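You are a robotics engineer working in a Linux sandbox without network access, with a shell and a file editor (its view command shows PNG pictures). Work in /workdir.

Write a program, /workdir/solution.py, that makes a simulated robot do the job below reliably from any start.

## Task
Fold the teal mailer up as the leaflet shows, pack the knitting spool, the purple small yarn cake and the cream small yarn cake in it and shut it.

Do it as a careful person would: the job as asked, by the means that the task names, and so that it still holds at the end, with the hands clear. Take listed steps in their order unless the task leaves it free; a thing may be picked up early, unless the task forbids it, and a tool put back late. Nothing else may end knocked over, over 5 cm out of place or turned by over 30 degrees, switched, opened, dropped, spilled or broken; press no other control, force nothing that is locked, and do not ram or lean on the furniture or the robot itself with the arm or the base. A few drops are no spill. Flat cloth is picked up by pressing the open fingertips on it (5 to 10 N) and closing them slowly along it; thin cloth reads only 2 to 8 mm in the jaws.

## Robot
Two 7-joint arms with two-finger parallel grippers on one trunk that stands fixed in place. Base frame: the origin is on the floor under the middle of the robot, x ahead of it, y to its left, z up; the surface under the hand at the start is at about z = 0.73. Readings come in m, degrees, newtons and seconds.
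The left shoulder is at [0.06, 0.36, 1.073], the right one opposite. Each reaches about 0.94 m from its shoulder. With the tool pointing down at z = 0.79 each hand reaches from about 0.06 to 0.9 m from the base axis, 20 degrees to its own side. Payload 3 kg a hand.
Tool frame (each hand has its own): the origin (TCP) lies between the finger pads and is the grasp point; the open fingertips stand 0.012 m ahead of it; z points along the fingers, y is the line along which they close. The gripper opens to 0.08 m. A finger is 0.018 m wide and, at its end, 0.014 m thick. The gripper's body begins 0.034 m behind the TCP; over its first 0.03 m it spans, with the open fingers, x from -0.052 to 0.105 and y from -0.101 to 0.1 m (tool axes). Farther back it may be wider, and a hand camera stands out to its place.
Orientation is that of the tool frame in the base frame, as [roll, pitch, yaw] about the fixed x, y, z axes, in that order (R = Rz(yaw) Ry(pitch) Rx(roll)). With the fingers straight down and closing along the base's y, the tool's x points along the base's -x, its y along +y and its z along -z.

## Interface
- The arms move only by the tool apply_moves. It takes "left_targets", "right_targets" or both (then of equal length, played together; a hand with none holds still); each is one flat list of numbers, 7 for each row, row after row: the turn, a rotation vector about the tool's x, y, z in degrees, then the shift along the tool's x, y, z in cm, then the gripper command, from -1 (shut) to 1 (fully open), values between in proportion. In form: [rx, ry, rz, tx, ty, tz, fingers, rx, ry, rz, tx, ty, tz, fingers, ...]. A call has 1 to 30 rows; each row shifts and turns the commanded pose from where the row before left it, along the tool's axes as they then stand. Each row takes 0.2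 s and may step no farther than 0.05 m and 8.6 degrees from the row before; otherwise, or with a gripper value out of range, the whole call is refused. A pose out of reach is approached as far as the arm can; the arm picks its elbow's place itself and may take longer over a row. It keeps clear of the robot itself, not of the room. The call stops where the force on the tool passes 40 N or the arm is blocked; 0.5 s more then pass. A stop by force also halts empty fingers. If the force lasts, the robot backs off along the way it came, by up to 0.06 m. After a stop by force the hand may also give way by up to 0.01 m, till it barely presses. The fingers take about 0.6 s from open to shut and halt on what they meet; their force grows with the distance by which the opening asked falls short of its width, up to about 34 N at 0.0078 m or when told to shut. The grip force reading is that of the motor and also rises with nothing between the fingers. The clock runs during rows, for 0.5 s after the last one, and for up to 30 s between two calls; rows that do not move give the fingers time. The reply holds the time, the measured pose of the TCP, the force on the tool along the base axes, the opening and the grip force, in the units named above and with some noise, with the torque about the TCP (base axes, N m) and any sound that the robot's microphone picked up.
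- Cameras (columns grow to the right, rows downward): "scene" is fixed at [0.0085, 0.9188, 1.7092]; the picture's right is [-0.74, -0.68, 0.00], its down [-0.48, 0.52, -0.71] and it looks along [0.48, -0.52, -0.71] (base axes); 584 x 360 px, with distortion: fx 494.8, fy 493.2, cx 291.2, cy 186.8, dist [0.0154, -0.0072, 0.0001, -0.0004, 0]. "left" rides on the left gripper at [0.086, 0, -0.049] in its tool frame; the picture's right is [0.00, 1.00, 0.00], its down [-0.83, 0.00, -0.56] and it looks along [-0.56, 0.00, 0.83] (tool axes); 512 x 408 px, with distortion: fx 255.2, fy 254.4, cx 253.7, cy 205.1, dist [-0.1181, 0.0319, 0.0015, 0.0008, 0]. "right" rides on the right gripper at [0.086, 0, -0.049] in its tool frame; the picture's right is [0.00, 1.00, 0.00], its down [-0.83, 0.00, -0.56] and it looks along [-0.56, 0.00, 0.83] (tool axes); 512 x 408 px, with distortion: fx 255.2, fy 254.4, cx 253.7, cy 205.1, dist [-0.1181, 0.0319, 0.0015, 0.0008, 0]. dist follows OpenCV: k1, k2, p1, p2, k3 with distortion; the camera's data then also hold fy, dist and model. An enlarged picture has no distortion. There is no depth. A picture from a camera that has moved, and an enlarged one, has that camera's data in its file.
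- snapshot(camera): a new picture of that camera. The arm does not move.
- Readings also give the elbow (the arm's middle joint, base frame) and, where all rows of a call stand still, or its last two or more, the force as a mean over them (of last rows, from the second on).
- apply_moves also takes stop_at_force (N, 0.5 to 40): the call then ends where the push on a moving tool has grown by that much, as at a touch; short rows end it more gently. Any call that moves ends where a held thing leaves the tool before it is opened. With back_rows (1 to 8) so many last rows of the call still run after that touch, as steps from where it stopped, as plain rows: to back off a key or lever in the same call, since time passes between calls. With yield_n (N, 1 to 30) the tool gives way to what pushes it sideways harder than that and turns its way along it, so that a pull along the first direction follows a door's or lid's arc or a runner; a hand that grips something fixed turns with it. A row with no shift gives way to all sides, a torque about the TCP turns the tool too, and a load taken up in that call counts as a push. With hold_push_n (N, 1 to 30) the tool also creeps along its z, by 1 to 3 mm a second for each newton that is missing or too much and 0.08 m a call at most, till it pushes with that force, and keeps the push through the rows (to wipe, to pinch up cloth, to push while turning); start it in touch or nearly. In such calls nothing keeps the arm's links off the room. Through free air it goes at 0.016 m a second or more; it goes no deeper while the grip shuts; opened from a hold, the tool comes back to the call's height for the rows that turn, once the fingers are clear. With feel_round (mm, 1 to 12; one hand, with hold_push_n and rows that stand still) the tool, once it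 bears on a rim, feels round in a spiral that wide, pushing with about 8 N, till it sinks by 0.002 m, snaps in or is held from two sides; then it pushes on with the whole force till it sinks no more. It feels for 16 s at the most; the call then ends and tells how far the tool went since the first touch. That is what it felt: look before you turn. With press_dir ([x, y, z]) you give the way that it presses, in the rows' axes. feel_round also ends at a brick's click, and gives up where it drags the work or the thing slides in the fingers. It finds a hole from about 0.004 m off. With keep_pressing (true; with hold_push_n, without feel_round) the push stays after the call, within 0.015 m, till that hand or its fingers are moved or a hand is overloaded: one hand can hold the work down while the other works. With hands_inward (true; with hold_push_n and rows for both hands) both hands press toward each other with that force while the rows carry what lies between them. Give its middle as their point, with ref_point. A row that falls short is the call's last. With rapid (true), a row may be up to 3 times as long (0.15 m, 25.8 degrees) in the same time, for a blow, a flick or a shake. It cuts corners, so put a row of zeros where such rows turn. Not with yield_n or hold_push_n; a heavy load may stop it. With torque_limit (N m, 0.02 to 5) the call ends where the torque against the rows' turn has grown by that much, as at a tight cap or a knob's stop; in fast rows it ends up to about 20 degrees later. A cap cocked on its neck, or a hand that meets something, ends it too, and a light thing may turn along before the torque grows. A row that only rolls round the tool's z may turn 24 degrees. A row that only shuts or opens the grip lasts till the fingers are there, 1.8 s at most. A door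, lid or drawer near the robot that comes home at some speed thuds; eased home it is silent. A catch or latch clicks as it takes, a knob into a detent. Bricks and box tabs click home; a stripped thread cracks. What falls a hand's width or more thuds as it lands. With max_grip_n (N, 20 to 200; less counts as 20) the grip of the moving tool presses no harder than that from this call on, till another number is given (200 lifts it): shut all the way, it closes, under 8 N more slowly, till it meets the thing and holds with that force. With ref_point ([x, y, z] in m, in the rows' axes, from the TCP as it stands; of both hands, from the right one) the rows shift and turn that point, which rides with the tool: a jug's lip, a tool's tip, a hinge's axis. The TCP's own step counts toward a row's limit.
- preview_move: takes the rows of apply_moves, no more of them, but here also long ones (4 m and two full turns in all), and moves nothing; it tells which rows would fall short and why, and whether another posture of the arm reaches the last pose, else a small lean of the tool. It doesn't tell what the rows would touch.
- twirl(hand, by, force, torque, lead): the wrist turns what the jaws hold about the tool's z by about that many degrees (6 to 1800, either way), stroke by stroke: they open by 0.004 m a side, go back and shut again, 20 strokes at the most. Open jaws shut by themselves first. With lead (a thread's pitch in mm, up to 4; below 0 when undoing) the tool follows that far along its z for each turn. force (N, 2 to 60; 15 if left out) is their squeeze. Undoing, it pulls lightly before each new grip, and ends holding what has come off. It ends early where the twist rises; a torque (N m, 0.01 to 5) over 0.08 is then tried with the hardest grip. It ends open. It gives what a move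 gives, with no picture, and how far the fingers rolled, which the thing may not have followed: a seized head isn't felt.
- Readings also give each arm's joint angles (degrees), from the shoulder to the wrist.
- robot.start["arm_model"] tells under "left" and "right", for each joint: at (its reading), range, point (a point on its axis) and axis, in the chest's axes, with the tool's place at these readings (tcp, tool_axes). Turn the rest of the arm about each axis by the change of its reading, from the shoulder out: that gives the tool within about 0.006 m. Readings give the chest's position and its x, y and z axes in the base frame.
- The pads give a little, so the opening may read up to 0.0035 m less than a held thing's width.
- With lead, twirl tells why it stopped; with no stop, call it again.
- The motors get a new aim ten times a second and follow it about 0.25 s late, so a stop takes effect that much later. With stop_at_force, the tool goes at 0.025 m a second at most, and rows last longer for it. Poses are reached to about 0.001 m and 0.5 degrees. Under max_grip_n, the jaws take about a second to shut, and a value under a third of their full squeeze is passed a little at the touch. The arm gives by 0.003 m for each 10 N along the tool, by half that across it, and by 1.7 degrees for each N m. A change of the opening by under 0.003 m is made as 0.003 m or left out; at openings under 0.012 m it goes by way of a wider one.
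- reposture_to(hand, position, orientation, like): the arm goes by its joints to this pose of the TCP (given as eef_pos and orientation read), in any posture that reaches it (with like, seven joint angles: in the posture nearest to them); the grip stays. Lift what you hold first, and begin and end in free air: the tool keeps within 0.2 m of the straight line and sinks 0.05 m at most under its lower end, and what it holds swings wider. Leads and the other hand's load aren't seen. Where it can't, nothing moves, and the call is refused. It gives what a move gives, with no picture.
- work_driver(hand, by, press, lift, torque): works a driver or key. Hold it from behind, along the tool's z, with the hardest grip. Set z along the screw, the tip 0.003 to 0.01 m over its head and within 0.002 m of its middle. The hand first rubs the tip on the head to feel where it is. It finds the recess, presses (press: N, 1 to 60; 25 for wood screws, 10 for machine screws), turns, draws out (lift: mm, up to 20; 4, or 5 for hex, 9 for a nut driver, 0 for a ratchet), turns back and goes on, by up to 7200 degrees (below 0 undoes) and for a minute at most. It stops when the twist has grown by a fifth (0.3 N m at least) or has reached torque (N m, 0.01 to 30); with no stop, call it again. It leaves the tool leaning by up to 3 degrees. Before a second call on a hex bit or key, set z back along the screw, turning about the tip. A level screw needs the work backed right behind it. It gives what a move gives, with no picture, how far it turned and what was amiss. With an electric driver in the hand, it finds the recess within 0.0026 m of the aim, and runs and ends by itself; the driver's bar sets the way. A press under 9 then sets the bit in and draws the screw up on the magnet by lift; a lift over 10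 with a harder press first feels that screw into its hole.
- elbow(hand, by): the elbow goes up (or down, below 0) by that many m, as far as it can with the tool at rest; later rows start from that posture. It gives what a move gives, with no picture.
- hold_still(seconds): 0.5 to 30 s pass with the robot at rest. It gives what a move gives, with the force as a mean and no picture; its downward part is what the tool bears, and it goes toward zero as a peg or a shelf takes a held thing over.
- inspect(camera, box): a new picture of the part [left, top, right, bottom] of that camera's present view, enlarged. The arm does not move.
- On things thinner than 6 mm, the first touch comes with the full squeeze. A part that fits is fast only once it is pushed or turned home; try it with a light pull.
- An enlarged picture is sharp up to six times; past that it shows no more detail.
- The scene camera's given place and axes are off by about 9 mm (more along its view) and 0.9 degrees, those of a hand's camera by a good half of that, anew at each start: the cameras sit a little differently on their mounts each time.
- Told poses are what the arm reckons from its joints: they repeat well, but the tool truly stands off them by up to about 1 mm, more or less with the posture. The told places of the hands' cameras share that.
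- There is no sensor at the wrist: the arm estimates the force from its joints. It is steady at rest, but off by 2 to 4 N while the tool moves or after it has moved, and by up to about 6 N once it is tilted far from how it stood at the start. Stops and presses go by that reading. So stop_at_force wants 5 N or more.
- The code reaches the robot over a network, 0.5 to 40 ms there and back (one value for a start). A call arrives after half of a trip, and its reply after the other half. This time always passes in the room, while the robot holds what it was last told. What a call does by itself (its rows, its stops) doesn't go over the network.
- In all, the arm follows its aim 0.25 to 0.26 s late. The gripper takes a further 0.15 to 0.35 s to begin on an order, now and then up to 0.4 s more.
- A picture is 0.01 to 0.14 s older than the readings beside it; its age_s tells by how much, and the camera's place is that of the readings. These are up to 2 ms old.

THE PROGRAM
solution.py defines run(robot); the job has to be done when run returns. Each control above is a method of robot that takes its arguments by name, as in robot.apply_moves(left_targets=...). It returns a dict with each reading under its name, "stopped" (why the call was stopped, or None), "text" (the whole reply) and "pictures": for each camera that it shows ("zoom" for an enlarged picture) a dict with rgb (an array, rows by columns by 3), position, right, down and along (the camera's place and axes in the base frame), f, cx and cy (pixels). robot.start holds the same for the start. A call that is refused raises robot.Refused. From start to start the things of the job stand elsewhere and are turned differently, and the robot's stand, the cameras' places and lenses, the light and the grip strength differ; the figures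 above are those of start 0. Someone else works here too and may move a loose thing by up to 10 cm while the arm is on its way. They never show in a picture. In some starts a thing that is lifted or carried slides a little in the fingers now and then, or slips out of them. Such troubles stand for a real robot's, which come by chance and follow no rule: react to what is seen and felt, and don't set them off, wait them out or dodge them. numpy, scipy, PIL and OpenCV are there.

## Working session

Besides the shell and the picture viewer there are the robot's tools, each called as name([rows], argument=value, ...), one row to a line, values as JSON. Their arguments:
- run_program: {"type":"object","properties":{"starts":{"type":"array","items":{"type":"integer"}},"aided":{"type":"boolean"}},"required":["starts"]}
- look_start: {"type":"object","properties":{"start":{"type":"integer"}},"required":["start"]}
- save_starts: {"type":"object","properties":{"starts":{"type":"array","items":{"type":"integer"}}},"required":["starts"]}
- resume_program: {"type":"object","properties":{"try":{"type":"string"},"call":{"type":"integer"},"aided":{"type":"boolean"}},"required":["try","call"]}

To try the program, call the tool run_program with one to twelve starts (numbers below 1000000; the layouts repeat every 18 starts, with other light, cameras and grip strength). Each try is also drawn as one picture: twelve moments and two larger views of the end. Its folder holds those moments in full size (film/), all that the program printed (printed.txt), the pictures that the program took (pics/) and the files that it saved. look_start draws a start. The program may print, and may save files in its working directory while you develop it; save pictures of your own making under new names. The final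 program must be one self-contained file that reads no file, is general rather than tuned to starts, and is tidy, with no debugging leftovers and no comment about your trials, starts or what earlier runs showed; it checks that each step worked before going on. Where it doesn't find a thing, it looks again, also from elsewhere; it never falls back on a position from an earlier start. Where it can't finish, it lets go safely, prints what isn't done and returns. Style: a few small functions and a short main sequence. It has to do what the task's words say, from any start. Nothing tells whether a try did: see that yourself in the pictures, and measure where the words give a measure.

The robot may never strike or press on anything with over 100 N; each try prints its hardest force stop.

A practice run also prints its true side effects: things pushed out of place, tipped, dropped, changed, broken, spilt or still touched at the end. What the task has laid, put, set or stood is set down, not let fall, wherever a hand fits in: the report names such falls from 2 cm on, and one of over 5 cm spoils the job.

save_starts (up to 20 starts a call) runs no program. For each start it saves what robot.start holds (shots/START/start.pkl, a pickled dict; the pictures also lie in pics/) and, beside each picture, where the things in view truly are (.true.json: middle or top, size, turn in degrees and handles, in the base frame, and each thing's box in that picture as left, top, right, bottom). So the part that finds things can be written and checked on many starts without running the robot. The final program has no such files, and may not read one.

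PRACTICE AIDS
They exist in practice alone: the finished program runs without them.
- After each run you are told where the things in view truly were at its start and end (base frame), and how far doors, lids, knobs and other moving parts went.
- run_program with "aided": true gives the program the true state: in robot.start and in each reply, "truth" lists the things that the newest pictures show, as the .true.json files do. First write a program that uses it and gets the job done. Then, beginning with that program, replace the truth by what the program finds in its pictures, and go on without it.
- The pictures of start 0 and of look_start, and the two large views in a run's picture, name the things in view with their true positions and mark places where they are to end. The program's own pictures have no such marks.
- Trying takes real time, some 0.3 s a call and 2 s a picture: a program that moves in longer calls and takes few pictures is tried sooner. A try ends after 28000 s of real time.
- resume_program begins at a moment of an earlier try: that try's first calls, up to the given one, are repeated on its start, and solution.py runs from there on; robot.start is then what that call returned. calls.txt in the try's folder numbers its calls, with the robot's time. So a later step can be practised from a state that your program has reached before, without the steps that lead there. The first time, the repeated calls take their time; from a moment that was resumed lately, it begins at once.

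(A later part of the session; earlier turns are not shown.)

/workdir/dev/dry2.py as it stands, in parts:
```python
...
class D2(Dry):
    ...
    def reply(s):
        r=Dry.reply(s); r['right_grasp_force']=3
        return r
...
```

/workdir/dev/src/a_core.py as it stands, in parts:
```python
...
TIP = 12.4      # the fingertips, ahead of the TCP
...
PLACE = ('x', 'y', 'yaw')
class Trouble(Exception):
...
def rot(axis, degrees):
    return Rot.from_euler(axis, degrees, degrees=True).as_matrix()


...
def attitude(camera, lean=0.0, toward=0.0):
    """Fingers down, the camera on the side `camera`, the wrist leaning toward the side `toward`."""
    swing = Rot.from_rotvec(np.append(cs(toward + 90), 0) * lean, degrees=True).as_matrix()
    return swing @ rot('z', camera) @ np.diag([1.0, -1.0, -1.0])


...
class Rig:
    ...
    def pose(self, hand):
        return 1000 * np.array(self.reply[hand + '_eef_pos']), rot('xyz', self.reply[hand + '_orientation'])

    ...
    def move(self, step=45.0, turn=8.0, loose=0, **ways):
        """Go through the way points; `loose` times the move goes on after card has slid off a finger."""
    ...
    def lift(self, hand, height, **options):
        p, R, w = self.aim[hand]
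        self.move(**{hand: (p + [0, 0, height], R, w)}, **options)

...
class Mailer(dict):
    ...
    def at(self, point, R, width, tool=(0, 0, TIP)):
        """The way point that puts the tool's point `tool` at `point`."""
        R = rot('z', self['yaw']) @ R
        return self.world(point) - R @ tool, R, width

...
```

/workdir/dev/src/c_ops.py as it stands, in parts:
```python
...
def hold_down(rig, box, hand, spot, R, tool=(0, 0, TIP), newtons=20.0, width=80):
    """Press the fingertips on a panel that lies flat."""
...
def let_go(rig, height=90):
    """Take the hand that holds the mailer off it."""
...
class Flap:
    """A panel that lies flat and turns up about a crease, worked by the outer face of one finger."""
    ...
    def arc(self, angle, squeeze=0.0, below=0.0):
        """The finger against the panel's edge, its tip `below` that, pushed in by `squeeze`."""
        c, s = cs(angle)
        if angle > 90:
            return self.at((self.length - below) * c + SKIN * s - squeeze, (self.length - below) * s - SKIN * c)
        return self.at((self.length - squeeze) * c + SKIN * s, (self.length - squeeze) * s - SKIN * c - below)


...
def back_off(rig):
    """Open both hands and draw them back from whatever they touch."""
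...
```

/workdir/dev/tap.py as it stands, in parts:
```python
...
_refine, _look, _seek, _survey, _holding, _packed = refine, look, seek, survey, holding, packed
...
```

```bash
cd /workdir; cat dev/src/c_ops.py
```

```text
# ---------------------------------------------------------------- looking

def viewpoint(target, heading, lean, distance):
    """The way point from which a hand's camera, on the side `heading`, looks at that x and y of the table."""
    R = attitude(heading, lean, heading + 180)
    return np.append(target[:2], TABLE) - R @ (distance * np.array([-0.56, 0, 0.83]) + [86, 0, -49]), R, 80


def station(box, hand, swing=0, distance=380):
    """A hand's place for looking at the mailer, high up on its own side."""
    heading = 100 + swing if hand == 'left' else 260 - swing
    return viewpoint(box.world([0, 35, 0]), heading, (350 - distance) / 10, distance)


def survey(rig):
    """Find the flat blank and the table's edge, and learn from the blank how the cameras sit on the hands."""
    for target in ((560, 180), (600, 60), (600, 300)):
        rig.mounts = {h: np.zeros(6) for h in HANDS}
        rig.move(left=viewpoint(target, 180, 15, 420), right=viewpoint((600, -250), 180, 15, 380))
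        first = rig.view('left')
        box = locate([first], Mailer.fromkeys([*PANELS, *PLACE], 0.0))
        x, y = np.clip(box.world([0, 50, 0])[:2], (500, 100), (620, 220))
        views = {h: [] for h in HANDS}
        for swing, lean, back, apart in ((0, 12, 0, 135), (160, 12, 60, 135), (80, -3, 0, 0)):
            rig.move(left=viewpoint((x - back, y + apart), 180 - swing, lean, 370),
                     right=viewpoint((x - back, y - apart), 180 + swing, lean, 370))
            for hand in HANDS:
                views[hand].append(rig.view(hand))
        box, match, mounts = refine(views['left'] + views['right'], box, PLACE, views.values())
        if match > 0.85:
            rig.mounts = dict(zip(HANDS, mounts))
            first.remount(rig.mounts['left'])
            return box, table_edge(first)
    raise Trouble('the flat mailer is not found')


def look(rig, box, *angles):
    """Bring the mailer's place and these angles up to date with the cameras of the free hands."""
    hands, free = [h for h in HANDS if h != rig.holder], PLACE + angles
    for swing in (0, 25, 0):
        rig.go(**{h: station(box, h, swing) for h in hands})
        views = [rig.view(h) for h in hands]
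        seen, match, _ = refine(views, search(views, box, free), free)
        if match < 0.7:
            seen, match, _ = refine(views, search(views, locate(views, box), free), free)
        if match >= 0.7:
            box.update(seen)
            return views
    raise Trouble('the mailer is not seen in the shape that it should have')


# ---------------------------------------------------------------- holding and sliding

def side_hand(s):
    return 'right' if s > 0 else 'left'


def hold_down(rig, box, hand, spot, R, tool=(0, 0, TIP), newtons=20.0, width=80):
    """Press the fingertips on a panel that lies flat."""
    rig.move(**{hand: [box.at([*spot, z], R, width, tool) for z in (110, 16)]})
    rig.move(step=4, **{hand: box.at([*spot, 8], R, width, tool)})
    unloaded, rig.holder = rig.load(hand), hand
    rig.move(step=3, **{hand: box.at([*spot, -1], R, width, tool)})
    rig.press(hand, newtons, unloaded)


def let_go(rig, height=90):
    """Take the hand that holds the mailer off it."""
    hand, rig.holder = rig.holder, None
    if hand:
        rig.lift(hand, 3.5, step=2, loose=2)
        if rig.aim[hand][2] < 40:
            rig.jaws(hand, 40)
        rig.lift(hand, 10, step=5, loose=2)
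        rig.lift(hand, height)


def hold_front(rig, box, s):
    """Pinch the standing front wall near its end on side s, and press it onto the table."""
    hand, out = side_hand(s), 90 - 90 * s
    if rig.holder == hand:
        return
    if rig.holder:
        let_go(rig)
        look(rig, box)
    R = attitude(out, 30, out)
    rig.move(**{hand: [box.at(p, R, 50) for p in ([s * 66, -90, 130], [s * 56, -60, 75], [s * 56, -56.5, 35])]})
    rig.holder = hand
    rig.jaws(hand, 0)
    rig.lift(hand, -4, step=2)
    if not 1.5 < rig.width(hand) < 4.5:
        raise Trouble('the front wall is not between the fingers')
    box['front'] = 90


def slide(rig, box, goal, step):
    """Move the holding hand so that the mailer goes along to the goal's x, y and yaw."""
    p, R, w = rig.aim[rig.holder]
    spot, R = box.local(p), rot('z', -box['yaw']) @ R
    places = np.linspace([box[k] for k in PLACE], goal, int(abs(goal[2] - box['yaw']) / 5) + 2)
    rig.move(step=step, **{rig.holder: [box.changed(zip(PLACE, q)).at(spot, R, w, (0, 0, 0)) for q in places]})
    box.update(zip(PLACE, goal))


def drag(rig, box, goal):
    """Slide the flat blank under the fingertips."""
    rig.move(right=station(box, 'right', 0, 450))
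    hold_down(rig, box, 'left', (-50, 15), attitude(180), newtons=10)
    slide(rig, box, goal, 12)
    let_go(rig)


def carry(rig, box, goal):
    """Slide the mailer by its front wall."""
    hold_front(rig, box, -1)
    rig.move(right=station(min(box, box.changed(zip(PLACE, goal)), key=lambda b: b['y']), 'right'))
    rig.lift('left', 4, step=2)
    slide(rig, box, goal, 20)
    rig.lift('left', -4, step=2)


# ---------------------------------------------------------------- front and back wall

class Flap:
    """A panel that lies flat and turns up about a crease, worked by the outer face of one finger."""

    def __init__(self, box, hand, hinge, out, length, camera, width):
        self.box, self.hand, self.length, self.width = box, hand, length, width
        self.hinge, self.out, self.R = np.array([*hinge, SKIN]), np.append(cs(out), 0), attitude(camera)
        self.tool = (0, -np.sign(self.R[:, 1] @ self.out) * (width / 2 + FINGER), TIP)

    def at(self, ahead, up):
        return self.box.at(self.hinge + ahead * self.out + [0, 0, up], self.R, self.width, self.tool)

    def arc(self, angle, squeeze=0.0, below=0.0):
        """The finger against the panel's edge, its tip `below` that, pushed in by `squeeze`."""
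        c, s = cs(angle)
        if angle > 90:
            return self.at((self.length - below) * c + SKIN * s - squeeze, (self.length - below) * s - SKIN * c)
        return self.at((self.length - squeeze) * c + SKIN * s, (self.length - squeeze) * s - SKIN * c - below)


def prise(rig, flap, angle, squeeze, curl=0.0):
    """Lift a flat panel by the friction of a finger on its edge, so that it stays a little open."""
    hand, length = flap.hand, flap.length
    rig.move(**{hand: [flap.at(length + 8, 110), flap.at(length + 8, 6)]})
    rig.move(step=3, **{hand: flap.at(length + 3, -2.3)})
    rig.move(step=1.5, **{hand: flap.at(length - squeeze, -2.3)})
    steps = np.linspace(0, angle, int(np.radians(angle) * length / 5) + 2)[1:]
    rig.move(step=8, **{hand: [flap.arc(a, squeeze + curl * a / angle) for a in steps]})
    rig.move(step=8, **{hand: [flap.arc(angle - 8, -2), flap.arc(angle - 15, -10), flap.arc(angle / 3, -20)]})


def front_wall(rig, box):
    hold_down(rig, box, 'left', (-30, 35), attitude(-90, 40, 90), (-8, 0, TIP))
    flap, start = Flap(box, 'right', (38, -56.5), -90, 54.5, 0, 80), box['front']
    if start < 22:
        prise(rig, flap, 70, 6.5)
        start = 28
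    else:
        rig.move(right=[flap.at(80, 110), flap.at(80, 30)])
    rig.move(right=flap.arc(start, -14, 9))
    rig.move(step=40, right=[flap.arc(a, 1.5, 9) for a in np.linspace(start, 150, 19)])
    rig.wait(6)
    rig.move(step=40, right=[flap.arc(a, -3, 9) for a in range(142, 60, -10)] + [flap.at(45, 45), flap.at(80, 150)])
    let_go(rig)


def prise_lid(rig, box):
    """The lid is too long to raise the back wall from flat, so its own crease is opened first."""
    flap = Flap(box, 'left', (-10, 111.5), 90, 158.5, 180, 0)
    rig.move(left=flap.at(166, 150))
    hold_down(rig, box, 'right', (15, 82), attitude(60, 32, -120), (-8, 0, TIP), width=45)
    prise(rig, flap, 44, 5.5, 2.5)
    let_go(rig)


def hold_right_side(rig, box):
    if rig.holder != 'right':
        hold_down(rig, box, 'right', (180, 0), attitude(0, 15, 0), (3, 0, TIP))


def raise_lid(rig, box):
    """Swing lid and back wall up together by the tuck's edge, so that a finger fits under them."""
    hold_right_side(rig, box)
    flap = Flap(box, 'left', (25, 56.5), 90, 213.5, 180, 0)
    start = bearing(55 * cs(box['back']) + 158.5 * cs(box['back'] + box['lid']))
    rig.move(left=[flap.arc(start, -25, -60), flap.arc(start, -22, -5)])
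    rig.move(step=15, left=flap.arc(start, -20, 12))
    rig.move(step=4, left=flap.arc(start, 8, 12))
    rig.move(step=20, left=[flap.arc(a, np.interp(a, [20, 60], [10, 7]), 12) for a in np.arange(start + 4, 113, 5)])
    rig.move(step=40, left=[flap.arc(a, -3, 12) for a in range(104, 43, -8)] + [flap.arc(42, -45), flap.arc(42, -45, -60)])


def back_wall(rig, box):
    """Bend the back wall over the base, and meanwhile the lid backward, which keeps it out of the way."""
    def behind(v, z, lean):
        return box.at([0, v, z], attitude(90, lean, 90), 0, (-8, 0, TIP))

    def under(angle, reach=128):
        return box.at([20, *([13, 35] + reach * cs(angle))], attitude(-90, 40, -90), 0, (-7, 0, TIP))
    hold_right_side(rig, box)
    rig.move(left=[behind(*k) for k in ((265, 230, -5), (265, 140, -5), (240, 70, 8), (190, 50, 22), (140, 44, 30))])
    arc = [behind(*([55, SKIN] + 46 * cs(a) + SKIN * cs(a - 90)), 30) for a in np.linspace(80, 143, 11)]
    rig.move(step=12, left=arc)
    let_go(rig, 80)
    rig.move(right=[box.at([170, -130, 110], attitude(-45, 10, -90), 0), under(168, 200), under(172)])
    rig.move(step=25, right=[under(a) for a in range(164, 99, -8)])
    rig.wait(2)
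    rig.move(step=12, left=arc[::-1] + [behind(100, 48, 30), behind(190, 60, 20)])
    rig.move(right=box.at([150, -150, 200], attitude(-90), 80), left=behind(230, 240, -5))


# ---------------------------------------------------------------- ears and side walls

def ears(rig, box, s):
    """Bend both ears of side s into the box, the back one with a finger's outer face."""
    def back(a, gap=0.0, z=30.0, r=38.0):
        heading, (u, v) = 90 - s * (90 + min(a, 90)), [90, 56.5] + r * cs(-a) + (SKIN + gap) * cs(90 - a)
        return box.at([s * u, v, z], attitude(heading, 30, heading), 80, (-7 * np.clip(a / 10 - 9, 0, 1), s * 54, TIP))

    def front(a, gap=0.0, z=28.0, r=38.0):
        u, v = [90, -56.5] + r * cs(a) + (SKIN + gap + np.abs(cs(a)) @ [8.6, 7]) * cs(a - 90)
        return box.at([s * u, v, z], attitude(-90), 80, (0, s * 47, TIP))
    hand = side_hand(s)
    hold_front(rig, box, -s)
    for name, way, entry in (('back ear', back, [back(0, 15, 150, 90), back(0, 15, 32, 70), back(0, 15)]),
                             ('front ear', front, [front(0, 20, 80), front(0, 20)])):
        if box[name, s] < 65:
            rig.move(**{hand: entry})
            rig.move(step=15, **{hand: [way(a) for a in np.linspace(0, 150, 15)]})
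            rig.wait(2)
            rig.move(step=15, **{hand: [way(a) for a in range(140, 89, -10)] + [way(90, 25), way(90, 25, 75)]})


def raise_side(rig, box, s):
    """The holder tips side s off the table, so that a finger gets under its edge and swings it up."""
    hand, holder = side_hand(s), rig.holder
    flap, held = Flap(box, hand, (s * 93.4, 0), 90 - 90 * s, 114.3, -90, 40), rig.aim[holder]
    tip, pivot = rot('z', box['yaw']) @ rot('y', -4 * s) @ rot('z', -box['yaw']), box.world([-s * 93.4, 0, 0])
    rig.move(**{hand: flap.at(130, 90), holder: (pivot + tip @ (held[0] - pivot) + [0, 0, 4], tip @ held[1], 0)})
    rig.move(**{hand: flap.at(124, 5)})
    rig.move(step=3, **{hand: [flap.at(118, 3), flap.at(110, 3)]})
    rig.move(step=2, turn=1, **{hand: flap.arc(10, 5, 17), holder: held})
    rig.move(step=15, **{hand: [flap.arc(a, np.interp(a, [10, 60], [5, 8]), 15) for a in range(15, 96, 5)]})


def roll_over(rig, box, s):
    """The inboard fingertip turns the inner wall down, while the other finger backs the outer wall."""
    def way(bend, reach, lean, backing):
        slope = 91 + bend
        clear = 0.3 + FINGER * max(0, cs(slope + lean)[1])
        u, z = [92.4, 56.2] + 6.7 * cs(91 + bend / 2) + reach * cs(slope) + clear * cs(slope - 90)
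        width = 40 if bend <= 90 else (94.7 + backing - u) / cs(lean)[0]
        return box.at([s * u, 0, z], attitude(-90, lean, 90 - 90 * s), width, (0, s * width / 2, TIP))
    keys = [(15, 38, 0, 0), (45, 34, 8, 0), (70, 28, 16, 0), (90, 24, 22, 8), (110, 24, 22, 2), (130, 28, 18, 0), (155, 34, 8, 0)]
    for first, last in zip(keys, keys[1:]):
        rig.move(step=8, loose=3, **{side_hand(s): [way(*k) for k in np.linspace(first, last, 5)]})


def latch(rig, box, s):
    """Squeeze the doubled wall and press its ridge with the palm, by turns, till both tabs have clicked."""
    def astride(u, z, width):
        return box.at([s * u, 0, z], attitude(-90), width)
    hand, home = side_hand(s), rig.clicks + 2
    rig.move(step=3, turn=2, loose=3, **{hand: astride(85, 20, 20)})
    for _ in range(5):
        rig.move(step=3, loose=3, **{hand: astride(88, 18, 15)})
        rig.jaws(hand, 0, 8)
        unloaded = np.clip(rig.load(hand), -3, 3)
        rig.move(step=3, loose=3, **{hand: [astride(89.5, 16, 13)] * 4 + [astride(89.5, 10, 13)]})
        for width in (13, 0, 13):
            if rig.clicks < home:
                rig.jaws(hand, width, 6)
                rig.press(hand, 28, unloaded)
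        if rig.clicks >= home:
            break
    rig.jaws(hand, 24, 3)
    rig.move(step=4, loose=3, **{hand: astride(90, 20, 24)})
    rig.move(**{hand: astride(90, 100, 24)})


def side_wall(rig, box, s):
    hold_front(rig, box, -s)
    raise_side(rig, box, s)
    roll_over(rig, box, s)
    latch(rig, box, s)
    box.update({'back': 89, ('front ear', s): 89.5, ('back ear', s): 89.5})


# ---------------------------------------------------------------- packing

class Thing:
    """What goes into the box: how it is found and held, where it is let go, and where it is then pushed."""

    def __init__(self, name, finder, width, hold, height, lean, spot, turn, end):
        self.name, self.finder, self.width, self.hold, self.height = name, finder, width, hold, height
        self.lean, self.spot, self.turn, self.end = lean, spot, turn, end

    def find(self, view, middle, reach, height):
        """Its x and y and the way it points, if it shows within `reach` of that x and y."""
        corner = np.subtract(middle, reach)
        found = self.finder(view.above(corner, 2 * np.array(reach), height))
        return found and (corner + found[0], found[1])


THINGS = (Thing('the knitting spool', find_spool, 34, 0, 16, 0, (38, 1), 0, 58),
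          Thing('the purple yarn cake', find_purple, 54, 40, 26, 20, (-29, 23), 0, -48),
          Thing('the cream yarn cake', find_cream, 54, 40, 26, 20, (-5.5, -18), 12, -5.5))
SHOULDER = np.array([60, -360])


def seek(rig, thing, edge):
    """Find the thing on the table and look at it from close by; also gives where the other things are."""
    middle, reach = ((edge + 900) // 2, -210), ((880 - edge) // 2, 260)
    for target in ((min(edge + 210, 690), -200), (edge + 150, -340), (edge + 150, -70), (760, -220)):
        rig.move(right=viewpoint(target, 180, 12, 370))
        view = rig.view('right')
        places = {t: t.find(view, middle, reach, 25) for t in THINGS[THINGS.index(thing):]}
        found = places.pop(thing)
        for _ in range(3 if found else 0):
            rough = found[0]
            lean = np.clip((800 - np.linalg.norm(rough - SHOULDER)) / 7.5, -15, 20)
            rig.move(right=viewpoint(rough, bearing(SHOULDER - rough), lean, 225))
            found = thing.find(rig.view('right'), rough, (150, 150), 5 + thing.height)
            if not found:
                break
            if np.linalg.norm(found[0] - rough) < 20:
                return *found, [p[0] for p in places.values() if p]
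    raise Trouble(f'{thing.name} is not found')


def grasp_attitude(thing, middle, pointing, others):
    """An attitude within reach that keeps fingers and camera off the other things."""
    home = bearing(SHOULDER - middle)
    if pointing is not None:
        far = np.clip((np.linalg.norm(middle - SHOULDER) - 755) / 3.5, 0, 20)
        return attitude(home + (pointing - home + 90) % 180 - 90, far, home)

    def room(heading):
        parts = [(middle + 42 * cs(heading + 90), 20), (middle - 42 * cs(heading + 90), 20), (middle + 120 * cs(heading), 35)]
        return min([28] + [np.linalg.norm(p - q) - size for p, size in parts for q in others])
    heading = max((home + turn for turn in (0, -25, 25, -50, 50, -75, 75)), key=room)
    return attitude(heading, thing.lean, heading)


def holding(rig, thing):
    return abs(rig.width('right') - (thing.hold or thing.width)) < 4 and rig.reply['right_grasp_force'] > 1.5


def set_down(rig, thing, way):
    """Lower the thing till it stands, and open the jaws."""
    p, R, _ = way
    try:
        rig.move(step=5, stop_at_force=10, right=(p, R, thing.hold))
    except Trouble:
        if rig.pose('right')[0][2] > p[2] + 14:
            raise
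    rig.jaws('right', thing.width + 6)
    rig.lift('right', 62 - thing.height, step=20)


def pack(rig, box, thing, edge):
    """Take the thing, set it down in the box where the jaws have room, and push it on to its place."""
    rig.move(left=station(box, 'left', 0, 450))
    middle, pointing, others = seek(rig, thing, edge)
    R = grasp_attitude(thing, middle, pointing, others)
    grasp = np.append(middle, TABLE + thing.height) - TIP * R[:, 2]
    rig.move(right=[(grasp + [0, 0, z], R, thing.width + 16) for z in (90, 34)])
    rig.move(step=5, stop_at_force=10, right=(grasp, R, thing.width + 16))
    rig.jaws('right', thing.hold, 6)
    rig.lift('right', 75, step=25, loose=2)
    if not holding(rig, thing):
        raise Trouble(f'{thing.name} is not between the fingers')
    heading = thing.turn - 90
    upright = attitude(heading, bearing((-R[2, 2], -R[2, 0])), heading)

    def way(u, z, width, v=thing.spot[1]):
        return box.at([u, v, z], upright, width)
    carried = [rig.aim['right']] + [way(u, 100, thing.hold, -15) for u in (220, thing.spot[0])] + [way(thing.spot[0], thing.height + 62, thing.hold)]
    rig.move(step=35, right=carried)
    try:
        set_down(rig, thing, way(thing.spot[0], thing.height - 1, 0))
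    except Trouble:
        if holding(rig, thing):
            rig.move(step=35, right=carried[::-1])
            set_down(rig, thing, (grasp, R, 0))
        raise
    push = thing.end - thing.spot[0]
    if push:
        u, back = thing.spot[0] - np.sign(push) * (thing.width / 2 + FINGER), -8 * np.sign(push)
        rig.move(step=15, right=[way(u + back, 62, 0)] * 3 + [way(u + back, thing.height - 1, 0)])
        rig.move(step=5, right=[way(u + share * push, thing.height - 1, 0) for share in (1, 0.7)])
    rig.lift('right', 80)
    rig.move(right=way(120, 170, 80, -25))


def packed(box, thing, views):
    """Whether the thing shows at its place in the box."""
    goal = box.world([thing.end, thing.spot[1], 0])[:2]
    found = (thing.find(view, goal, (80, 80), 5 + thing.height) for view in views)
    return any(f and np.linalg.norm(f[0] - goal) < 18 for f in found)


# ---------------------------------------------------------------- the lid

class LidFlap:
    """A wing (s = 1 or -1) or the tuck (s = 0) of the standing lid, and the hand that folds it."""

    def __init__(self, box, s):
        c, n = cs(box['back'] + box['lid'])
        along, self.normal, self.box, self.hand = np.array([0, c, n]), np.array([0, -n, c]), box, side_hand(s)
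        if s:
            self.out, self.length, self.lead, self.angle = np.array([s, 0, 0]), 45.0, -7, box['wing', s]
            self.crease = [s * 81.9, 57, 56.3] + 72 * along
            c, n = cs(25)
            x, z = n * self.out - c * along, -c * self.out - n * along
        else:
            self.out, self.length, self.lead, self.angle = along, 48.8, 0, box['tuck']
            self.crease = [0, 57, 56.3] + 109.7 * along
            x, z = np.array([-1, 0, 0]), -along
        self.R = np.column_stack([x, np.cross(z, x), z])

    def point(self, out, ahead):
        return self.crease + out * self.out + ahead * self.normal

    def pinch(self, angle, reach, width, push=0.0):
        """The jaws on the flap's two faces, `reach` from its crease."""
        spin = Rot.from_rotvec(np.cross(self.out, self.normal) * angle, degrees=True).as_matrix()
        return self.box.at(self.point(*(reach * cs(angle) - [push, 0])), spin @ self.R, width)

    def edge(self, angle, push):
        """The end of the front finger on the flap's edge, and past a right angle its corner on the flap."""
        width, front = self.length - 4, np.sign(self.R[:, 1] @ self.normal)
        out, ahead = self.length * cs(angle) - [0, 9] if angle < 90 else (self.length - 9) * cs(angle)
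        return self.box.at(self.point(out + SKIN * cs(angle)[1] - push, ahead), self.R, width, (self.lead, front * width / 2, TIP))

    def squeeze(self, depth, width):
        """The jaws over both the lid and the folded flap."""
        return self.box.at(self.point(-depth, width / 2 - SKIN), self.R, width, (self.lead, 0, TIP))


def crease(rig, flaps, push, depth, width):
    """Bend the flaps a little in the jaws, push them round by their edges and squeeze them against the lid."""
    def go(flaps, way, **options):
        if flaps:
            rig.move(loose=4, **{f.hand: way(f) for f in flaps}, **options)
    go(flaps, lambda f: f.pinch(0, 110, 40))
    flat = [f for f in flaps if f.angle < 12]
    go(flat, lambda f: f.pinch(0, 20, 40), step=20)
    go(flat, lambda f: [f.pinch(0, 20, 0)] * 5)
    go(flat, lambda f: [f.pinch(a, 20, 0, push) for a in range(0, 43, 7)])
    go(flat, lambda f: [f.pinch(a, 20, 0) for a in (35, 28, 22)] + [f.pinch(22, 20, 40)] * 4 + [f.pinch(21, 65, 40)])
    go(flaps, lambda f: f.edge(max(f.angle, 21), -12))
    go(flaps, lambda f: [f.edge(max(f.angle, 21), 0)] + [f.edge(max(f.angle, a), 1 + push) for a in range(21, 118, 6)], step=6)
    go(flaps, lambda f: [f.squeeze(*k) for k in np.linspace((20, f.length - 7), (depth, width), 6)] + [f.squeeze(depth, width)] * 3)
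    return go


def wings(rig, box):
    flaps = [LidFlap(box, s) for s in (1, -1) if box['wing', s] < 72]
    go = crease(rig, flaps, 0, 30, 18)
    rig.wait(3)
    go(flaps, lambda f: [f.squeeze(30, f.length)] * 3 + [f.squeeze(d, f.length + 10) for d in (15, -15, -70)], step=15)


def shut(rig, box):
    """Swing the lid down in the grip that creases the tuck, then steer the tuck in behind the front wall."""
    def on_lid(slope, reach, tilt, width, press=0.0):
        """The rear fingertip on the lid, which stands at `slope` from shut; the tool at `tilt` to the lid."""
        v, z = [57, 56.3] + reach * cs(180 - slope) + (SKIN - press) * cs(90 - slope)
        return box.at([0, v, z], attitude(180, 90 - slope - tilt, -90), width, (0, max(width, 5.2) / 2, TIP))

    def steering(slope, reach, tuck):
        """The upright tool astride the lid's corner, its front finger holding the tuck at that angle."""
        c, n = cs(slope)
        return on_lid(slope, reach, 90 - slope, (109.7 - reach) * (c + n * np.tan(np.radians(slope + 90 - tuck))) + SKIN * (1 + n))
    rig.move(right=station(box, 'right', 0, 450))
    slope = 180 - box['back'] - box['lid']
    crease(rig, [LidFlap(box, 0)], 2.5, 38, 16)
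    rig.jaws('left', 0, 6)
    rig.move(step=15, turn=6, left=[on_lid(a, 72, 0, 0) for a in np.linspace(slope, 36, 13)])
    opening = [(72, 0, 14)] * 3 + [(72, 15, 22), (70, 30, 34), (66, 45, 44), (62, 54, 52)]
    rig.move(step=6, turn=5, loose=4, left=[on_lid(36, *k) for k in opening])
    rig.move(step=4, loose=4, left=[steering(*k) for k in ((33, 60, 112), (28, 58, 113), (23, 58, 111), (19, 58, 104), (15, 58, 95))])
    rig.move(step=2, loose=4, left=[on_lid(a, 58, 90 - a, 62) for a in (10, 5, 0)])
    rig.move(step=1, loose=4, left=on_lid(0, 58, 90, 62, press=4))
    rig.wait(3)
    rig.move(step=2, loose=4, left=[on_lid(a, 58, 90 - a, 70) for a in (0, 6)])
    rig.move(step=4, loose=4, left=[on_lid(a, 58, 90 - a, 80) for a in (12, 20, 30, 40)])
    rig.lift('left', 70)


# ---------------------------------------------------------------- the job

def back_off(rig):
    """Open both hands and draw them back from whatever they touch."""
    for hand in sorted(HANDS, key=lambda h: h == rig.holder):
        p, R, width = rig.aim[hand]
        if hand == rig.holder:
            let_go(rig)
        elif p[2] < TABLE + 230:
            rig.jaws(hand, min(max(width, rig.width(hand)) + 20, 80))
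            rig.move(step=15, loose=3, **{hand: (p - 60 * R[:, 2], R, rig.aim[hand][2])})


def attempt(rig, box, action, expected, check=None):
    """Act and look, till the figures in `expected` are within their tolerances: name: (value, tolerance)."""
    why = 'it did not stay as it should'
    for _ in range(4):
        try:
            action()
            box.update({name: value for name, (value, _) in expected.items()})
        except Trouble as trouble:
            why = trouble
            back_off(rig)
        views = look(rig, box, *(name for name in expected if name not in PLACE))
        if all(abs(box[name] - value) < most for name, (value, most) in expected.items()) and (not check or check(views)):
            return
    raise Trouble(why)


def steps(rig, box, edge):
    """The job's steps: a name, the action, and what is to be seen afterwards."""
    def moved(way, y, yaw, reach=610):
        goal = (min(edge + 85, reach), y, yaw)
        return lambda: way(rig, box, goal), dict(zip(PLACE, zip(goal, (8, 8, 3.5))))
    yield 'laying the blank out', *moved(drag, 178, -50, 595)
    yield 'the front wall', lambda: front_wall(rig, box), {'front': (83, 14)}
    yield "the lid's crease", lambda: prise_lid(rig, box), {'lid': (14, 8)}
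    yield 'raising the lid', lambda: raise_lid(rig, box), {'back': (40, 14), 'lid': (16, 20)}
    yield 'the back wall', lambda: back_wall(rig, box), {'back': (80, 12), 'lid': (-15, 12)}
    yield 'turning the mailer', *moved(carry, 260, -90)
    for s in (1, -1):
        yield f'the {side_hand(s)} ears', lambda: ears(rig, box, s), {(ear, s): (84, 19) for ear in ('front ear', 'back ear')}
    for s in (-1, 1):
        yield f'the {side_hand(s)} wall', lambda: side_wall(rig, box, s), {(part, s): (89.6, 12) for part in ('outer', 'ridge', 'inner')}
    yield 'moving the box to the things', *moved(carry, 140, -90)
    let_go(rig)
    for thing in THINGS:
        yield f'packing {thing.name}', lambda: pack(rig, box, thing, edge), {'lid': (box['lid'], 15)}, lambda views: packed(box, thing, views)
    yield "the lid's wings", lambda: wings(rig, box), {('wing', 1): (88, 16), ('wing', -1): (88, 16), 'lid': (box['lid'], 15)}
    yield 'shutting the lid', lambda: shut(rig, box), {'lid': (91, 5), 'tuck': (96, 25)}


def run(robot):
    rig, name = Rig(robot), 'finding the mailer'
    try:
        box, edge = survey(rig)
        for name, *step in steps(rig, box, edge):
            attempt(rig, box, *step)
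        print('The mailer is folded, packed and shut.')
    except Trouble as why:
        print(f'Not done, from this step on: {name} ({why}).')
        back_off(rig)
```

```bash
cd /workdir; cat dev/mk.py dev/tap.py dev/calls.py
```

```text
"""mk.py [final] | [run_folder step_name] [until=name]"""
import sys,pickle,os,py_compile
os.chdir('/workdir'); a=sys.argv[1:]
src=''.join(open(f'dev/src/{f}.py').read() for f in('a_core','b_see','c_ops'))
if a!=['final']:
    until=[x[6:] for x in a if x.startswith('until=')]; a=[x for x in a if not x.startswith('until=')]; res=None
    if a:
        st=[s for s in pickle.load(open(f'runs/{a[0]}/rec.pkl','rb'))['states'] if a[1] in s['name']][0]; res=pickle.dumps(st).hex(); print('resume',a[0],'call',st['call'],st['name'])
    src+=open('dev/tap.py').read()+f'RESUME = {res!r}\nUNTIL = {(until or [None])[0]!r}\n'
    if os.path.exists('dev/extra.py'): src+=open('dev/extra.py').read()
open('solution.py','w').write(src); py_compile.compile('solution.py',doraise=True)


# ======== development wrapper
import pickle, time
np.set_printoptions(precision=1, suppress=True, linewidth=200)
REC = dict(pics=[], looks=[], states=[], calls=[]); DEV = dict(calls=0, step='survey', T={}, items=[])
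TN = {'front': 'front wall', 'back': 'back wall', 'lid': 'lid', 'tuck': 'tuck flap'}
for _s in (1, -1):
    for _k, _n in (('front ear', 'front ear'), ('back ear', 'back ear'), ('outer', 'outer wall'), ('ridge', 'wall top'), ('inner', 'inner wall'), ('wing', 'lid wing')):
        TN[_k, _s] = side_hand(_s) + ' ' + _n
def short(k): return k if isinstance(k, str) else 'LR'[k[1] > 0] + ''.join(w[0] for w in k[0].split())
class Tap:
    def __init__(s, r): s.r, s.start, s.Refused = r, r.start, r.Refused
    def __getattr__(s, k):
        f = getattr(s.r, k)
        def call(**a):
            r = f(**a); DEV['calls'] += 1; DEV['clock'] = r.get('clock', DEV.get('clock'))
            if k == 'snapshot':
                t = r.get('truth') or []; t = t['things'] if isinstance(t, dict) else t
                REC['pics'].append(dict(hand=a['camera'], step=DEV['step'], pic=r['pictures'][a['camera']], truth=t, call=DEV['calls']))
                DEV['T'].update({e['name']: e for e in t})
                DEV['items'] += [e for e in t if 'cake' in e['name'] or 'spool' in e['name']]
            else:
                DEV['T'] = {}; DEV['items'] = []
                for line in r['text'].split('\n'):
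                    if line.startswith('heard') or 'out of reach' in line: print('    ~', DEV['calls'], line[:150])
                if r.get('stopped'): print('    !', DEV['calls'], r['stopped'][:110])
            return r
        return call
def true_box(T):
    m = T.get('teal mailer')
    if not m: return None
    b = Mailer(x=1000 * m['centre'][0], y=1000 * m['centre'][1], yaw=m['yaw'])
    for s in (1, -1):
        ax = T.get('teal mailer ' + TN['outer', s], {}).get('axis')
        if ax and abs(np.hypot(*ax[:2]) - 1) < 0.01:
            d = (bearing(ax) + 90 * s - b['yaw'] + 180) % 360 - 180
            if abs(d) < 0.8: b['yaw'] += d; break
    b.update({k: T['teal mailer ' + n]['now'] for k, n in TN.items() if 'teal mailer ' + n in T})
    return b
def tell(tag, box, angles=()):
    t = true_box(DEV['T']); out = f"  {tag} c{DEV['calls']} t{DEV.get('clock') or 0:.0f} q{DEV['q']:.2f} at {box['x']:.0f},{box['y']:.0f},{box['yaw']:.1f}"
    if t:
        out += f" err {t.local(box.world([0, 0, 0]))[:2]} {(box['yaw'] - t['yaw'] + 180) % 360 - 180:.1f} "
        out += ' '.join(f"{short(k)}={box[k]:.0f}/{t.get(k, np.nan):.0f}" for k in PANELS if k in angles or (k != 'base' and abs(t.get(k, box[k]) - box[k]) > 6))
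        inside = {tuple(t.local(1000 * np.array(e['centre'])).round().astype(int).tolist()) + (round(e['yaw'] - t['yaw']) % 180 if 'spool' in e['name'] else 'c', e['tilt']) for e in DEV['items']}
        out += ''.join(f' {i}' for i in inside if abs(i[0]) < 100 and abs(i[1]) < 70)
    else: out += ' ' + ' '.join(f'{short(k)}={box[k]:.0f}' for k in angles)
    print(out)
_refine, _look, _seek, _survey, _holding, _packed = refine, look, seek, survey, holding, packed
def refine(*a, **k):
    r = _refine(*a, **k); DEV['q'] = r[1]
    if r[1] < 0.7: print(f'    low match {r[1]:.2f}')
    return r
def look(rig, box, *angles):
    n = len(REC['pics']); REC['looks'].append(dict(before=dict(box), angles=angles, first=n, step=DEV['step'], mounts=rig.mounts))
    v = _look(rig, box, *angles); REC['looks'][-1].update(after=dict(box), last=len(REC['pics'])); tell('look', box, angles); return v
def survey(rig):
    box, edge = _survey(rig); tell(f'survey edge {edge}', box); print('   mounts', *rig.mounts.values()); return box, edge
def seek(rig, thing, edge):
    r = _seek(rig, thing, edge)
    if DEV['items']:
        e = min(DEV['items'], key=lambda e: np.linalg.norm(1000 * np.array(e['centre'][:2]) - r[0]))
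        print('  seek', r[0], 'err', r[0] - 1000 * np.array(e['centre'][:2]), r[1] and round((r[1] - e['yaw'] + 90) % 360 - 90), 'z', e['centre'][2], 'tilt', e['tilt'])
    else: print('  seek', r[0], r[1])
    return r
def holding(rig, thing):
    print(f"  holding {rig.width('right'):.1f} {rig.reply['right_grasp_force']}"); return _holding(rig, thing)
def packed(box, thing, views):
    goal = box.world([thing.end, thing.spot[1], 0])[:2]
    print('  packed?', *[f and box.local(np.append(f[0], 0))[:2] for f in (thing.find(v, goal, (80, 80), 5 + thing.height) for v in views)])
    return _packed(box, thing, views)
_move = Rig.move
def move(rig, *a, **k):
    import sys
    f = sys._getframe(1)
    while f.f_code.co_name in ('lift', 'jaws', 'move', 'go'): f = f.f_back
    try: return _move(rig, *a, **k)
    finally:
        REC['calls'].append(dict(call=DEV['calls'], t=DEV.get('clock'), by=f.f_code.co_name, hands=[h for h in HANDS if h in k], box=dict(DEV.get('box') or {}), aim=dict(rig.aim),
                                 reply={k: v for k, v in rig.reply.items() if k.startswith(HANDS)}))
Rig.move = move
def run(robot):
    rig, name = Rig(Tap(robot)), 'survey'
    try:
        if RESUME:
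            st = pickle.loads(bytes.fromhex(RESUME)); box, edge = Mailer(st['box']), st['edge']; rig.mounts = st['mounts']; DEV['calls'] = st['call']
        else: box, edge = survey(rig)
        skip = bool(RESUME); DEV['box'] = box
        for name, *step in steps(rig, box, edge):
            if skip:
                if name != st['name']: continue
                skip, rig.holder, rig.aim = False, st['holder'], st['aim']
            DEV['step'] = name; print(name)
            REC['states'].append(dict(name=name, box=dict(box), edge=edge, mounts=rig.mounts, holder=rig.holder, aim=dict(rig.aim), call=DEV['calls']))
            attempt(rig, box, *step)
            if name == UNTIL: return
        print('DONE')
    except Trouble as why:
        print(f'NOT DONE: {name} ({why})'); back_off(rig)
    finally:
        pickle.dump(REC, open('rec.pkl', 'wb'))
import sys,pickle
for f in('a_core',): exec(open(f'/workdir/dev/src/{f}.py').read())
np.set_printoptions(precision=1, suppress=True, linewidth=200)
import glob
R=pickle.load(open(glob.glob(f'/workdir/runs/{sys.argv[1]}*/rec.pkl')[0],'rb')); a,b=int(sys.argv[2]),int(sys.argv[3]); both=len(sys.argv)>4 and sys.argv[4]
for c in R['calls']:
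    if a<=c['call']<=b and c['box']:
        B=Mailer(c['box']); M=rot('z',B['yaw']); r=c['reply']; out=f"{c['call']} {c['by'][:9]}"
        for h in (HANDS if both=='b' else c['hands']):
            p=1000*np.array(r[h+'_eef_pos']); Q=rot('xyz',r[h+'_orientation'])
            out+=f" |{h[0]} tip{B.local(p+TIP*Q[:,2])} e{(p-c['aim'][h][0])@M} F{np.array(r[h+'_ft_force'])@M} w{1000*r[h+'_gripper_width']:.1f}"
            if both=='j': out+=f" {np.round(r[h+'_joint angles']).astype(int)}"
        print(re.sub(r'\[ +','[',re.sub(' +',' ',out)))
```

```bash
cd /workdir; ls runs | tail -8; cat runs/050*/printed.txt | head -60; python dev/calls.py 050 30 100 b
```

```text
046_start2
046_start5
046_start8
046_start9
047_start0
048_start0
049_start0
050_start0
the front wall
    ! 52 stopped in row 2 (left hand): the force on the tool passed its limit at 40 N (the readings are from after the 
  look c62 t76 q0.95 at 476,183,-50.0 err [ 0.1 -0.1] 0.3 front=2/1
    ! 70 stopped in row 2 (left hand): the force on the tool passed its limit at 40 N (the readings are from after the 
  look c80 t101 q0.97 at 479,185,-49.7 err [ 0.8 -0.2] -0.3 front=2/1
    ! 87 stopped in row 7 (left hand): the force on the tool passed its limit at 40 N (the readings are from after the 
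  look c97 t125 q0.97 at 482,187,-49.6 err [ 0.  -0.6] -0.1 front=1/1
  look c118 t167 q0.91 at 483,188,-49.1 err [-0.5 -0.5] 0.3 front=83/83
the lid's crease
  look c138 t200 q0.90 at 484,188,-49.0 err [-0.6  0. ] -0.4 lid=14/14
raising the lid
  look c152 t222 q0.87 at 484,189,-48.6 err [-0.6  0.2] 0.1 back=22/22 lid=19/20
  look c160 t236 q0.88 at 484,189,-48.5 err [-0.8  0.3] 0.1 back=26/26 lid=21/21
the back wall
    ! 162 stopped in row 15 (left hand): the force on the tool passed its limit at 43 N (the readings are from after the
  look c172 t255 q0.81 at 397,123,-38.1 err [ 0.5 -0.5] 0.0 back=16/16 lid=41/44 tuck=0/-14
    low match 0.68
    low match 0.68
    low match 0.66
    low match 0.66
    low match 0.69
    low match 0.69
NOT DONE: the back wall (the mailer is not seen in the shape that it should have)
45 hold_down |l tip[-29.6 28.9 22.2] e[0.4 -0. 1.1] F[-0.1 -0. 1.9] w79.9 |r tip[89.4 -77.6 247.1] e[1. -0.3 0.1] F[0.6 0.9 0.1] w79.9
46 hold_down |l tip[-29.9 28.5 13.6] e[0.1 -0.5 0.5] F[-1.8 0.6 1.3] w79.9 |r tip[89.4 -77.5 247.1] e[1. -0.2 0.1] F[0.6 0.9 0.1] w79.9
47 hold_down |l tip[-29.7 28.5 8.4] e[0.3 -0.4 4.3] F[-3. -1.6 9.1] w79.9 |r tip[89.4 -77.6 247.2] e[1. -0.3 0.2] F[0.8 0.9 0.3] w79.9
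48 press |l tip[-29.6 28.6 8.2] e[0.4 -0.3 7.5] F[-6.1 -4.3 21.9] w79.9 |r tip[89.5 -78.1 247.3] e[1.1 -0.8 0.3] F[0.8 1. 0.2] w79.9
49 prise |l tip[-29.6 28.6 8.2] e[0.4 -0.3 7.5] F[-6.1 -4.3 22.1] w79.9 |r tip[39. -174.1 7.5] e[1. -1.2 0.2] F[-0. 0.4 1.3] w79.9
50 prise |l tip[-29.6 28.6 8.2] e[0.4 -0.3 7.5] F[-5.9 -3.8 21.5] w79.9 |r tip[39.2 -168.5 -0.2] e[1.2 -0.5 0.8] F[0.4 -0.7 1.8] w79.9
51 prise |l tip[-29. 30.2 8.2] e[1. 1.3 7.5] F[-4.6 -1.4 19.7] w79.9 |r tip[39.5 -162. -0.1] e[1.5 -3.5 0.9] F[3.6 -12.3 7.7] w78.3
52 prise |l tip[-28.8 31. 8.5] e[0. 0. 0.] F[-1.7 0.6 2.8] w79.9 |r tip[39.9 -161.6 -0.2] e[0. 0. 0.] F[3.1 -2.6 10.5] w79.9
53 back_off |l tip[-28.9 31. 8.5] e[-0.1 -0. 0. ] F[-1.1 -0.1 1.3] w79.9 |r tip[39.8 -161.5 -0.2] e[-0.1 0.1 0. ] F[1. 0.4 1.2] w79.9
54 back_off |l tip[-29. 31.1 8.5] e[-0.2 0.1 0. ] F[-1.7 0.1 1.1] w79.9 |r tip[39.9 -162.3 59.7] e[-0. -0.4 -0.1] F[1.2 1.6 0. ] w79.9
55 let_go |l tip[-29.2 31.1 11.3] e[-0.4 0. -0.7] F[2.3 -1.9 0.2] w79.9 |r tip[39.8 -162.1 59.5] e[-0. -0.3 -0.3] F[1.1 1.6 0.1] w79.9
56 let_go |l tip[-29.3 30.8 21.4] e[-0.5 -0.2 -0.6] F[-1.3 -0.1 -1.4] w79.9 |r tip[39.8 -162.1 59.5] e[-0. -0.3 -0.3] F[1.1 1.6 0.2] w79.9
57 let_go |l tip[-28.9 30.8 111. ] e[-0.1 -0.3 -1. ] F[-0.9 0.1 -0.4] w79.9 |r tip[40. -162. 59.5] e[0.2 -0.2 -0.3] F[0. 0.5 0. ] w79.9
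58 look |l tip[-122.2 104.3 245.5] e[-0.6 0.2 -1.5] F[-0.9 0.2 0.1] w79.9 |r tip[90.5 -70.7 246.3] e[-0.2 1. -0.7] F[0.8 0.4 -0.1] w79.9
63 hold_down |l tip[-29.6 29. 21.3] e[0.4 0.2 0.2] F[-1.7 0.4 0. ] w79.9 |r tip[89.6 -77.2 247.3] e[-0. 0. 0.3] F[0.7 0.3 0.3] w79.9
64 hold_down |l tip[-30.1 29.2 13.6] e[-0.1 0.3 0.5] F[-1.4 1.7 2. ] w79.9 |r tip[89.7 -77.1 247.2] e[0.2 0.1 0.2] F[0.1 0.8 0.4] w79.9
65 hold_down |l tip[-30.4 29.1 8.5] e[-0.4 0.2 4.4] F[-4.5 -2.4 11.5] w79.9 |r tip[89.6 -77.4 247.4] e[0.1 -0.2 0.4] F[0.4 0.5 0.4] w79.9
66 press |l tip[-30.3 29.1 8.3] e[-0.3 0.3 7.2] F[-6.8 -4.6 21.5] w79.9 |r tip[89.5 -77.5 247.5] e[-0. -0.3 0.5] F[0.4 0.5 0.3] w79.9
67 prise |l tip[-30.3 29.1 8.3] e[-0.3 0.3 7.2] F[-6.5 -4.2 21.2] w79.9 |r tip[37.8 -173.5 7.5] e[-0.2 -0.5 0.2] F[0.5 0.8 -0.2] w79.9
68 prise |l tip[-30.3 29.1 8.3] e[-0.3 0.3 7.2] F[-6.4 -4.4 21.4] w79.9 |r tip[38.4 -168.3 -0.2] e[0.4 -0.4 0.8] F[0.4 -0.6 3.6] w79.8
69 prise |l tip[-29.7 30.5 8.3] e[0.3 1.6 7.2] F[-5.2 -1. 22. ] w79.9 |r tip[37.9 -162.5 -0.1] e[-0.1 -4. 0.9] F[2.6 -10.5 6.2] w78.3
70 prise |l tip[-29.8 31.6 8.6] e[0. 0. 0.] F[-2.2 0.3 4.5] w79.9 |r tip[38.1 -162.2 -0.1] e[0. 0. 0.] F[1.6 1.3 0.3] w79.9
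71 back_off |l tip[-29.8 31.5 8.6] e[-0.1 -0.1 0. ] F[-2.3 0.5 4.3] w79.9 |r tip[38.1 -162.3 -0.1] e[0.1 -0.1 0. ] F[1.2 1.2 0. ] w79.9
72 back_off |l tip[-29.8 31.5 8.6] e[-0.1 -0.1 0. ] F[-2.4 0.4 4.3] w79.9 |r tip[38.4 -162.8 60.2] e[0.3 -0.4 0.3] F[-0.3 1. 0.2] w79.9
73 let_go |l tip[-29.9 31. 11.6] e[-0.1 -0.6 -0.5] F[-0.5 0.5 1.7] w79.9 |r tip[38. -162.6 60. ] e[-0. -0.3 0.1] F[-0.4 1.1 0.3] w79.9
74 let_go |l tip[-29.9 30.2 20.7] e[-0.1 -1.4 -1.4] F[-1.8 0.8 -1.5] w79.9 |r tip[38.1 -162.5 60. ] e[0. -0.2 0.1] F[-0.4 1. 0.3] w79.9
75 let_go |l tip[-29.9 31. 111.4] e[-0.2 -0.7 -0.7] F[-0.8 0.1 -1.1] w79.9 |r tip[38.2 -162.4 59.9] e[0.2 -0. 0. ] F[0.9 0.3 0.1] w79.9
76 look |l tip[-121.4 104.5 246.3] e[-0.2 -0.4 -0.7] F[-2.4 1.2 -0.6] w79.9 |r tip[89.5 -71.9 246.6] e[-0.5 0.4 -0.4] F[0.6 0.5 0. ] w79.9
81 hold_down |l tip[-29.6 28.6 21.4] e[0.4 -0.3 0.3] F[-2.2 0.2 0.2] w79.9 |r tip[89. -77. 247.5] e[-0.3 -0.2 0.5] F[1.5 0.3 1.1] w79.9
82 hold_down |l tip[-29.9 28.1 12.9] e[0.1 -0.8 -0.2] F[-1.1 0.8 -0.3] w79.9 |r tip[89. -76.9 247.3] e[-0.4 -0.1 0.3] F[1.7 0.5 0.3] w79.9
83 hold_down |l tip[-29.6 28.7 8.5] e[0.5 -0.2 4.4] F[-3.4 -1.3 13.6] w79.8 |r tip[88.9 -77.2 247.5] e[-0.4 -0.3 0.5] F[1.7 0.5 0.3] w79.9
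84 press |l tip[-29.6 28.7 8.4] e[0.5 -0.2 6. ] F[-5.5 -3.5 21.4] w79.8 |r tip[88.8 -77.2 247.5] e[-0.5 -0.4 0.5] F[1.7 0.5 0.3] w79.9
85 prise |l tip[-29.5 28.7 8.4] e[0.5 -0.1 6. ] F[-5. -3.5 20.3] w79.8 |r tip[38.7 -173.5 7.2] e[0.7 -0.5 -0.1] F[0.5 0.8 0.3] w79.9
86 prise |l tip[-29.5 28.7 8.4] e[0.5 -0.1 6. ] F[-5.2 -3.1 20.4] w79.8 |r tip[38.2 -168.2 0. ] e[0.2 -0.3 1. ] F[-0.8 0.1 2.7] w79.8
87 prise |l tip[-29.5 30.8 8.7] e[0. 0. 0.] F[-3.6 1.2 4.2] w79.8 |r tip[37.9 -163. -0.1] e[0. 0. 0.] F[0. -0.6 1.6] w79.8
88 back_off |l tip[-29.5 30.8 8.6] e[0. 0. -0.1] F[-3.2 1.3 3.5] w79.9 |r tip[37.9 -163.3 0. ] e[0. -0.3 0.1] F[-0.2 0.6 -0.1] w79.9
89 back_off |l tip[-29.4 30.5 8.6] e[0.1 -0.2 -0.1] F[-3.2 1.4 3.2] w79.9 |r tip[38.4 -163.5 59.7] e[0.5 -0.5 -0.2] F[1. 0.7 0.9] w79.9
90 let_go |l tip[-29.5 30.2 11.5] e[0. -0.6 -0.7] F[1. 0.2 0.4] w79.9 |r tip[38.3 -163.4 59.4] e[0.5 -0.4 -0.5] F[0.6 0.8 1.1] w79.9
91 let_go |l tip[-29.3 30.3 21.7] e[0.3 -0.5 -0.5] F[-1.6 1.7 -0.3] w79.9 |r tip[38.3 -163.4 59.4] e[0.5 -0.4 -0.5] F[0.6 0.9 1.1] w79.9
92 let_go |l tip[-29.6 30.7 111.1] e[-0.1 -0.1 -1.1] F[-1.4 -1.4 -1.4] w79.9 |r tip[38.6 -163.3 59.3] e[0.7 -0.2 -0.6] F[1. 1.6 0.8] w79.9
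93 look |l tip[-121.2 105.4 246. ] e[-0.4 -0.1 -1. ] F[-2.8 1.5 -0.8] w79.9 |r tip[89.1 -72.3 247.1] e[-0.4 0.3 0.1] F[1.1 0.9 -0.3] w79.9
98 hold_down |l tip[-30. 29.2 21.7] e[-0.1 0.4 0.6] F[-0.4 0.2 0.5] w79.9 |r tip[88.7 -75.5 247.1] e[-0.2 -0.2 0.1] F[-0. 0.9 0.7] w79.9
99 hold_down |l tip[-30. 28.8 12.9] e[-0. -0. -0.2] F[-0.1 0.6 0. ] w79.9 |r tip[88.8 -75.3 247. ] e[-0.1 -0.1 0. ] F[-0.1 0.7 0.9] w79.9
100 hold_down |l tip[-29.9 28.8 8.3] e[0.1 -0. 4.2] F[-4.2 -3.4 13.4] w79.9 |r tip[88.8 -75.6 247.2] e[-0.1 -0.3 0.2] F[-0.1 0.7 0.9] w79.9
```

```bash
cd /workdir; cat > dev/extra.py <<'EOF'

def attempt(rig, box, *step):
    def F(h): return np.array(rig.reply[h + '_ft_force']) @ rot('z', box['yaw'])
    for tag, spot, R, N, u in [('cur20', (-30, 35), attitude(-90, 40, 90), 20, 38), ('cur14', (-30, 35), attitude(-90, 40, 90), 14, 38),
                            ('lean25', (-30, 35), attitude(-90, 25, 90), 20, 38), ('lean10', (-30, 35), attitude(-90, 10, 90), 20, 38),
                            ('centre', (0, 35), attitude(-90, 40, 90), 20, 0), ('v10', (-30, 10), attitude(-90, 40, 90), 20, 38)]:
        for rep in range(2):
            try:
                hold_down(rig, box, 'left', spot, R, (-8, 0, TIP), newtons=N)
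                flap = Flap(box, 'right', (u, -56.5), -90, 54.5, 0, 80); L = 54.5; p0 = rig.pose('left')[0]
                rig.move(right=[flap.at(L + 8, 110), flap.at(L + 8, 6)])
                rig.move(step=3, right=flap.at(L + 3, -2.3))
                f0 = F('left')
                rig.move(step=1.5, right=flap.at(L - 6.5, -2.3))
                print(tag, 'push', f0, F('left'), F('right'), (rig.pose('left')[0] - p0) @ rot('z', box['yaw']))
                rig.move(step=8, right=[flap.arc(a, 6.5) for a in (5, 10)])
                print('    arc', F('left'), F('right'), (rig.pose('left')[0] - p0) @ rot('z', box['yaw']), DEV['T'].get('x'))
                rig.move(step=8, right=[flap.arc(2, 4), flap.arc(2, -8)])
                rig.lift('right', 80); let_go(rig)
            except Trouble as t:
                print(tag, 'STOP'); back_off(rig)
            _look(rig, box, 'front'); print('    ', np.array([box[k] for k in PLACE + ('front',)]))
    raise Trouble('end')
EOF
python dev/mk.py 050_start0 "front wall"; grep -n "" runs/050_start0/calls.txt | head -12
```

```text
resume 050_start0 call 44 the front wall
1:1 1.4 s apply_moves
2:2 1.4 s snapshot
3:3 4.6 s apply_moves
4:4 4.6 s snapshot
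5:5 4.7 s snapshot
6:6 10.3 s apply_moves
7:7 10.3 s snapshot
8:8 10.4 s snapshot
9:9 13.3 s apply_moves
10:10 13.3 s snapshot
11:11 13.4 s snapshot
12:12 15.8 s apply_moves
```

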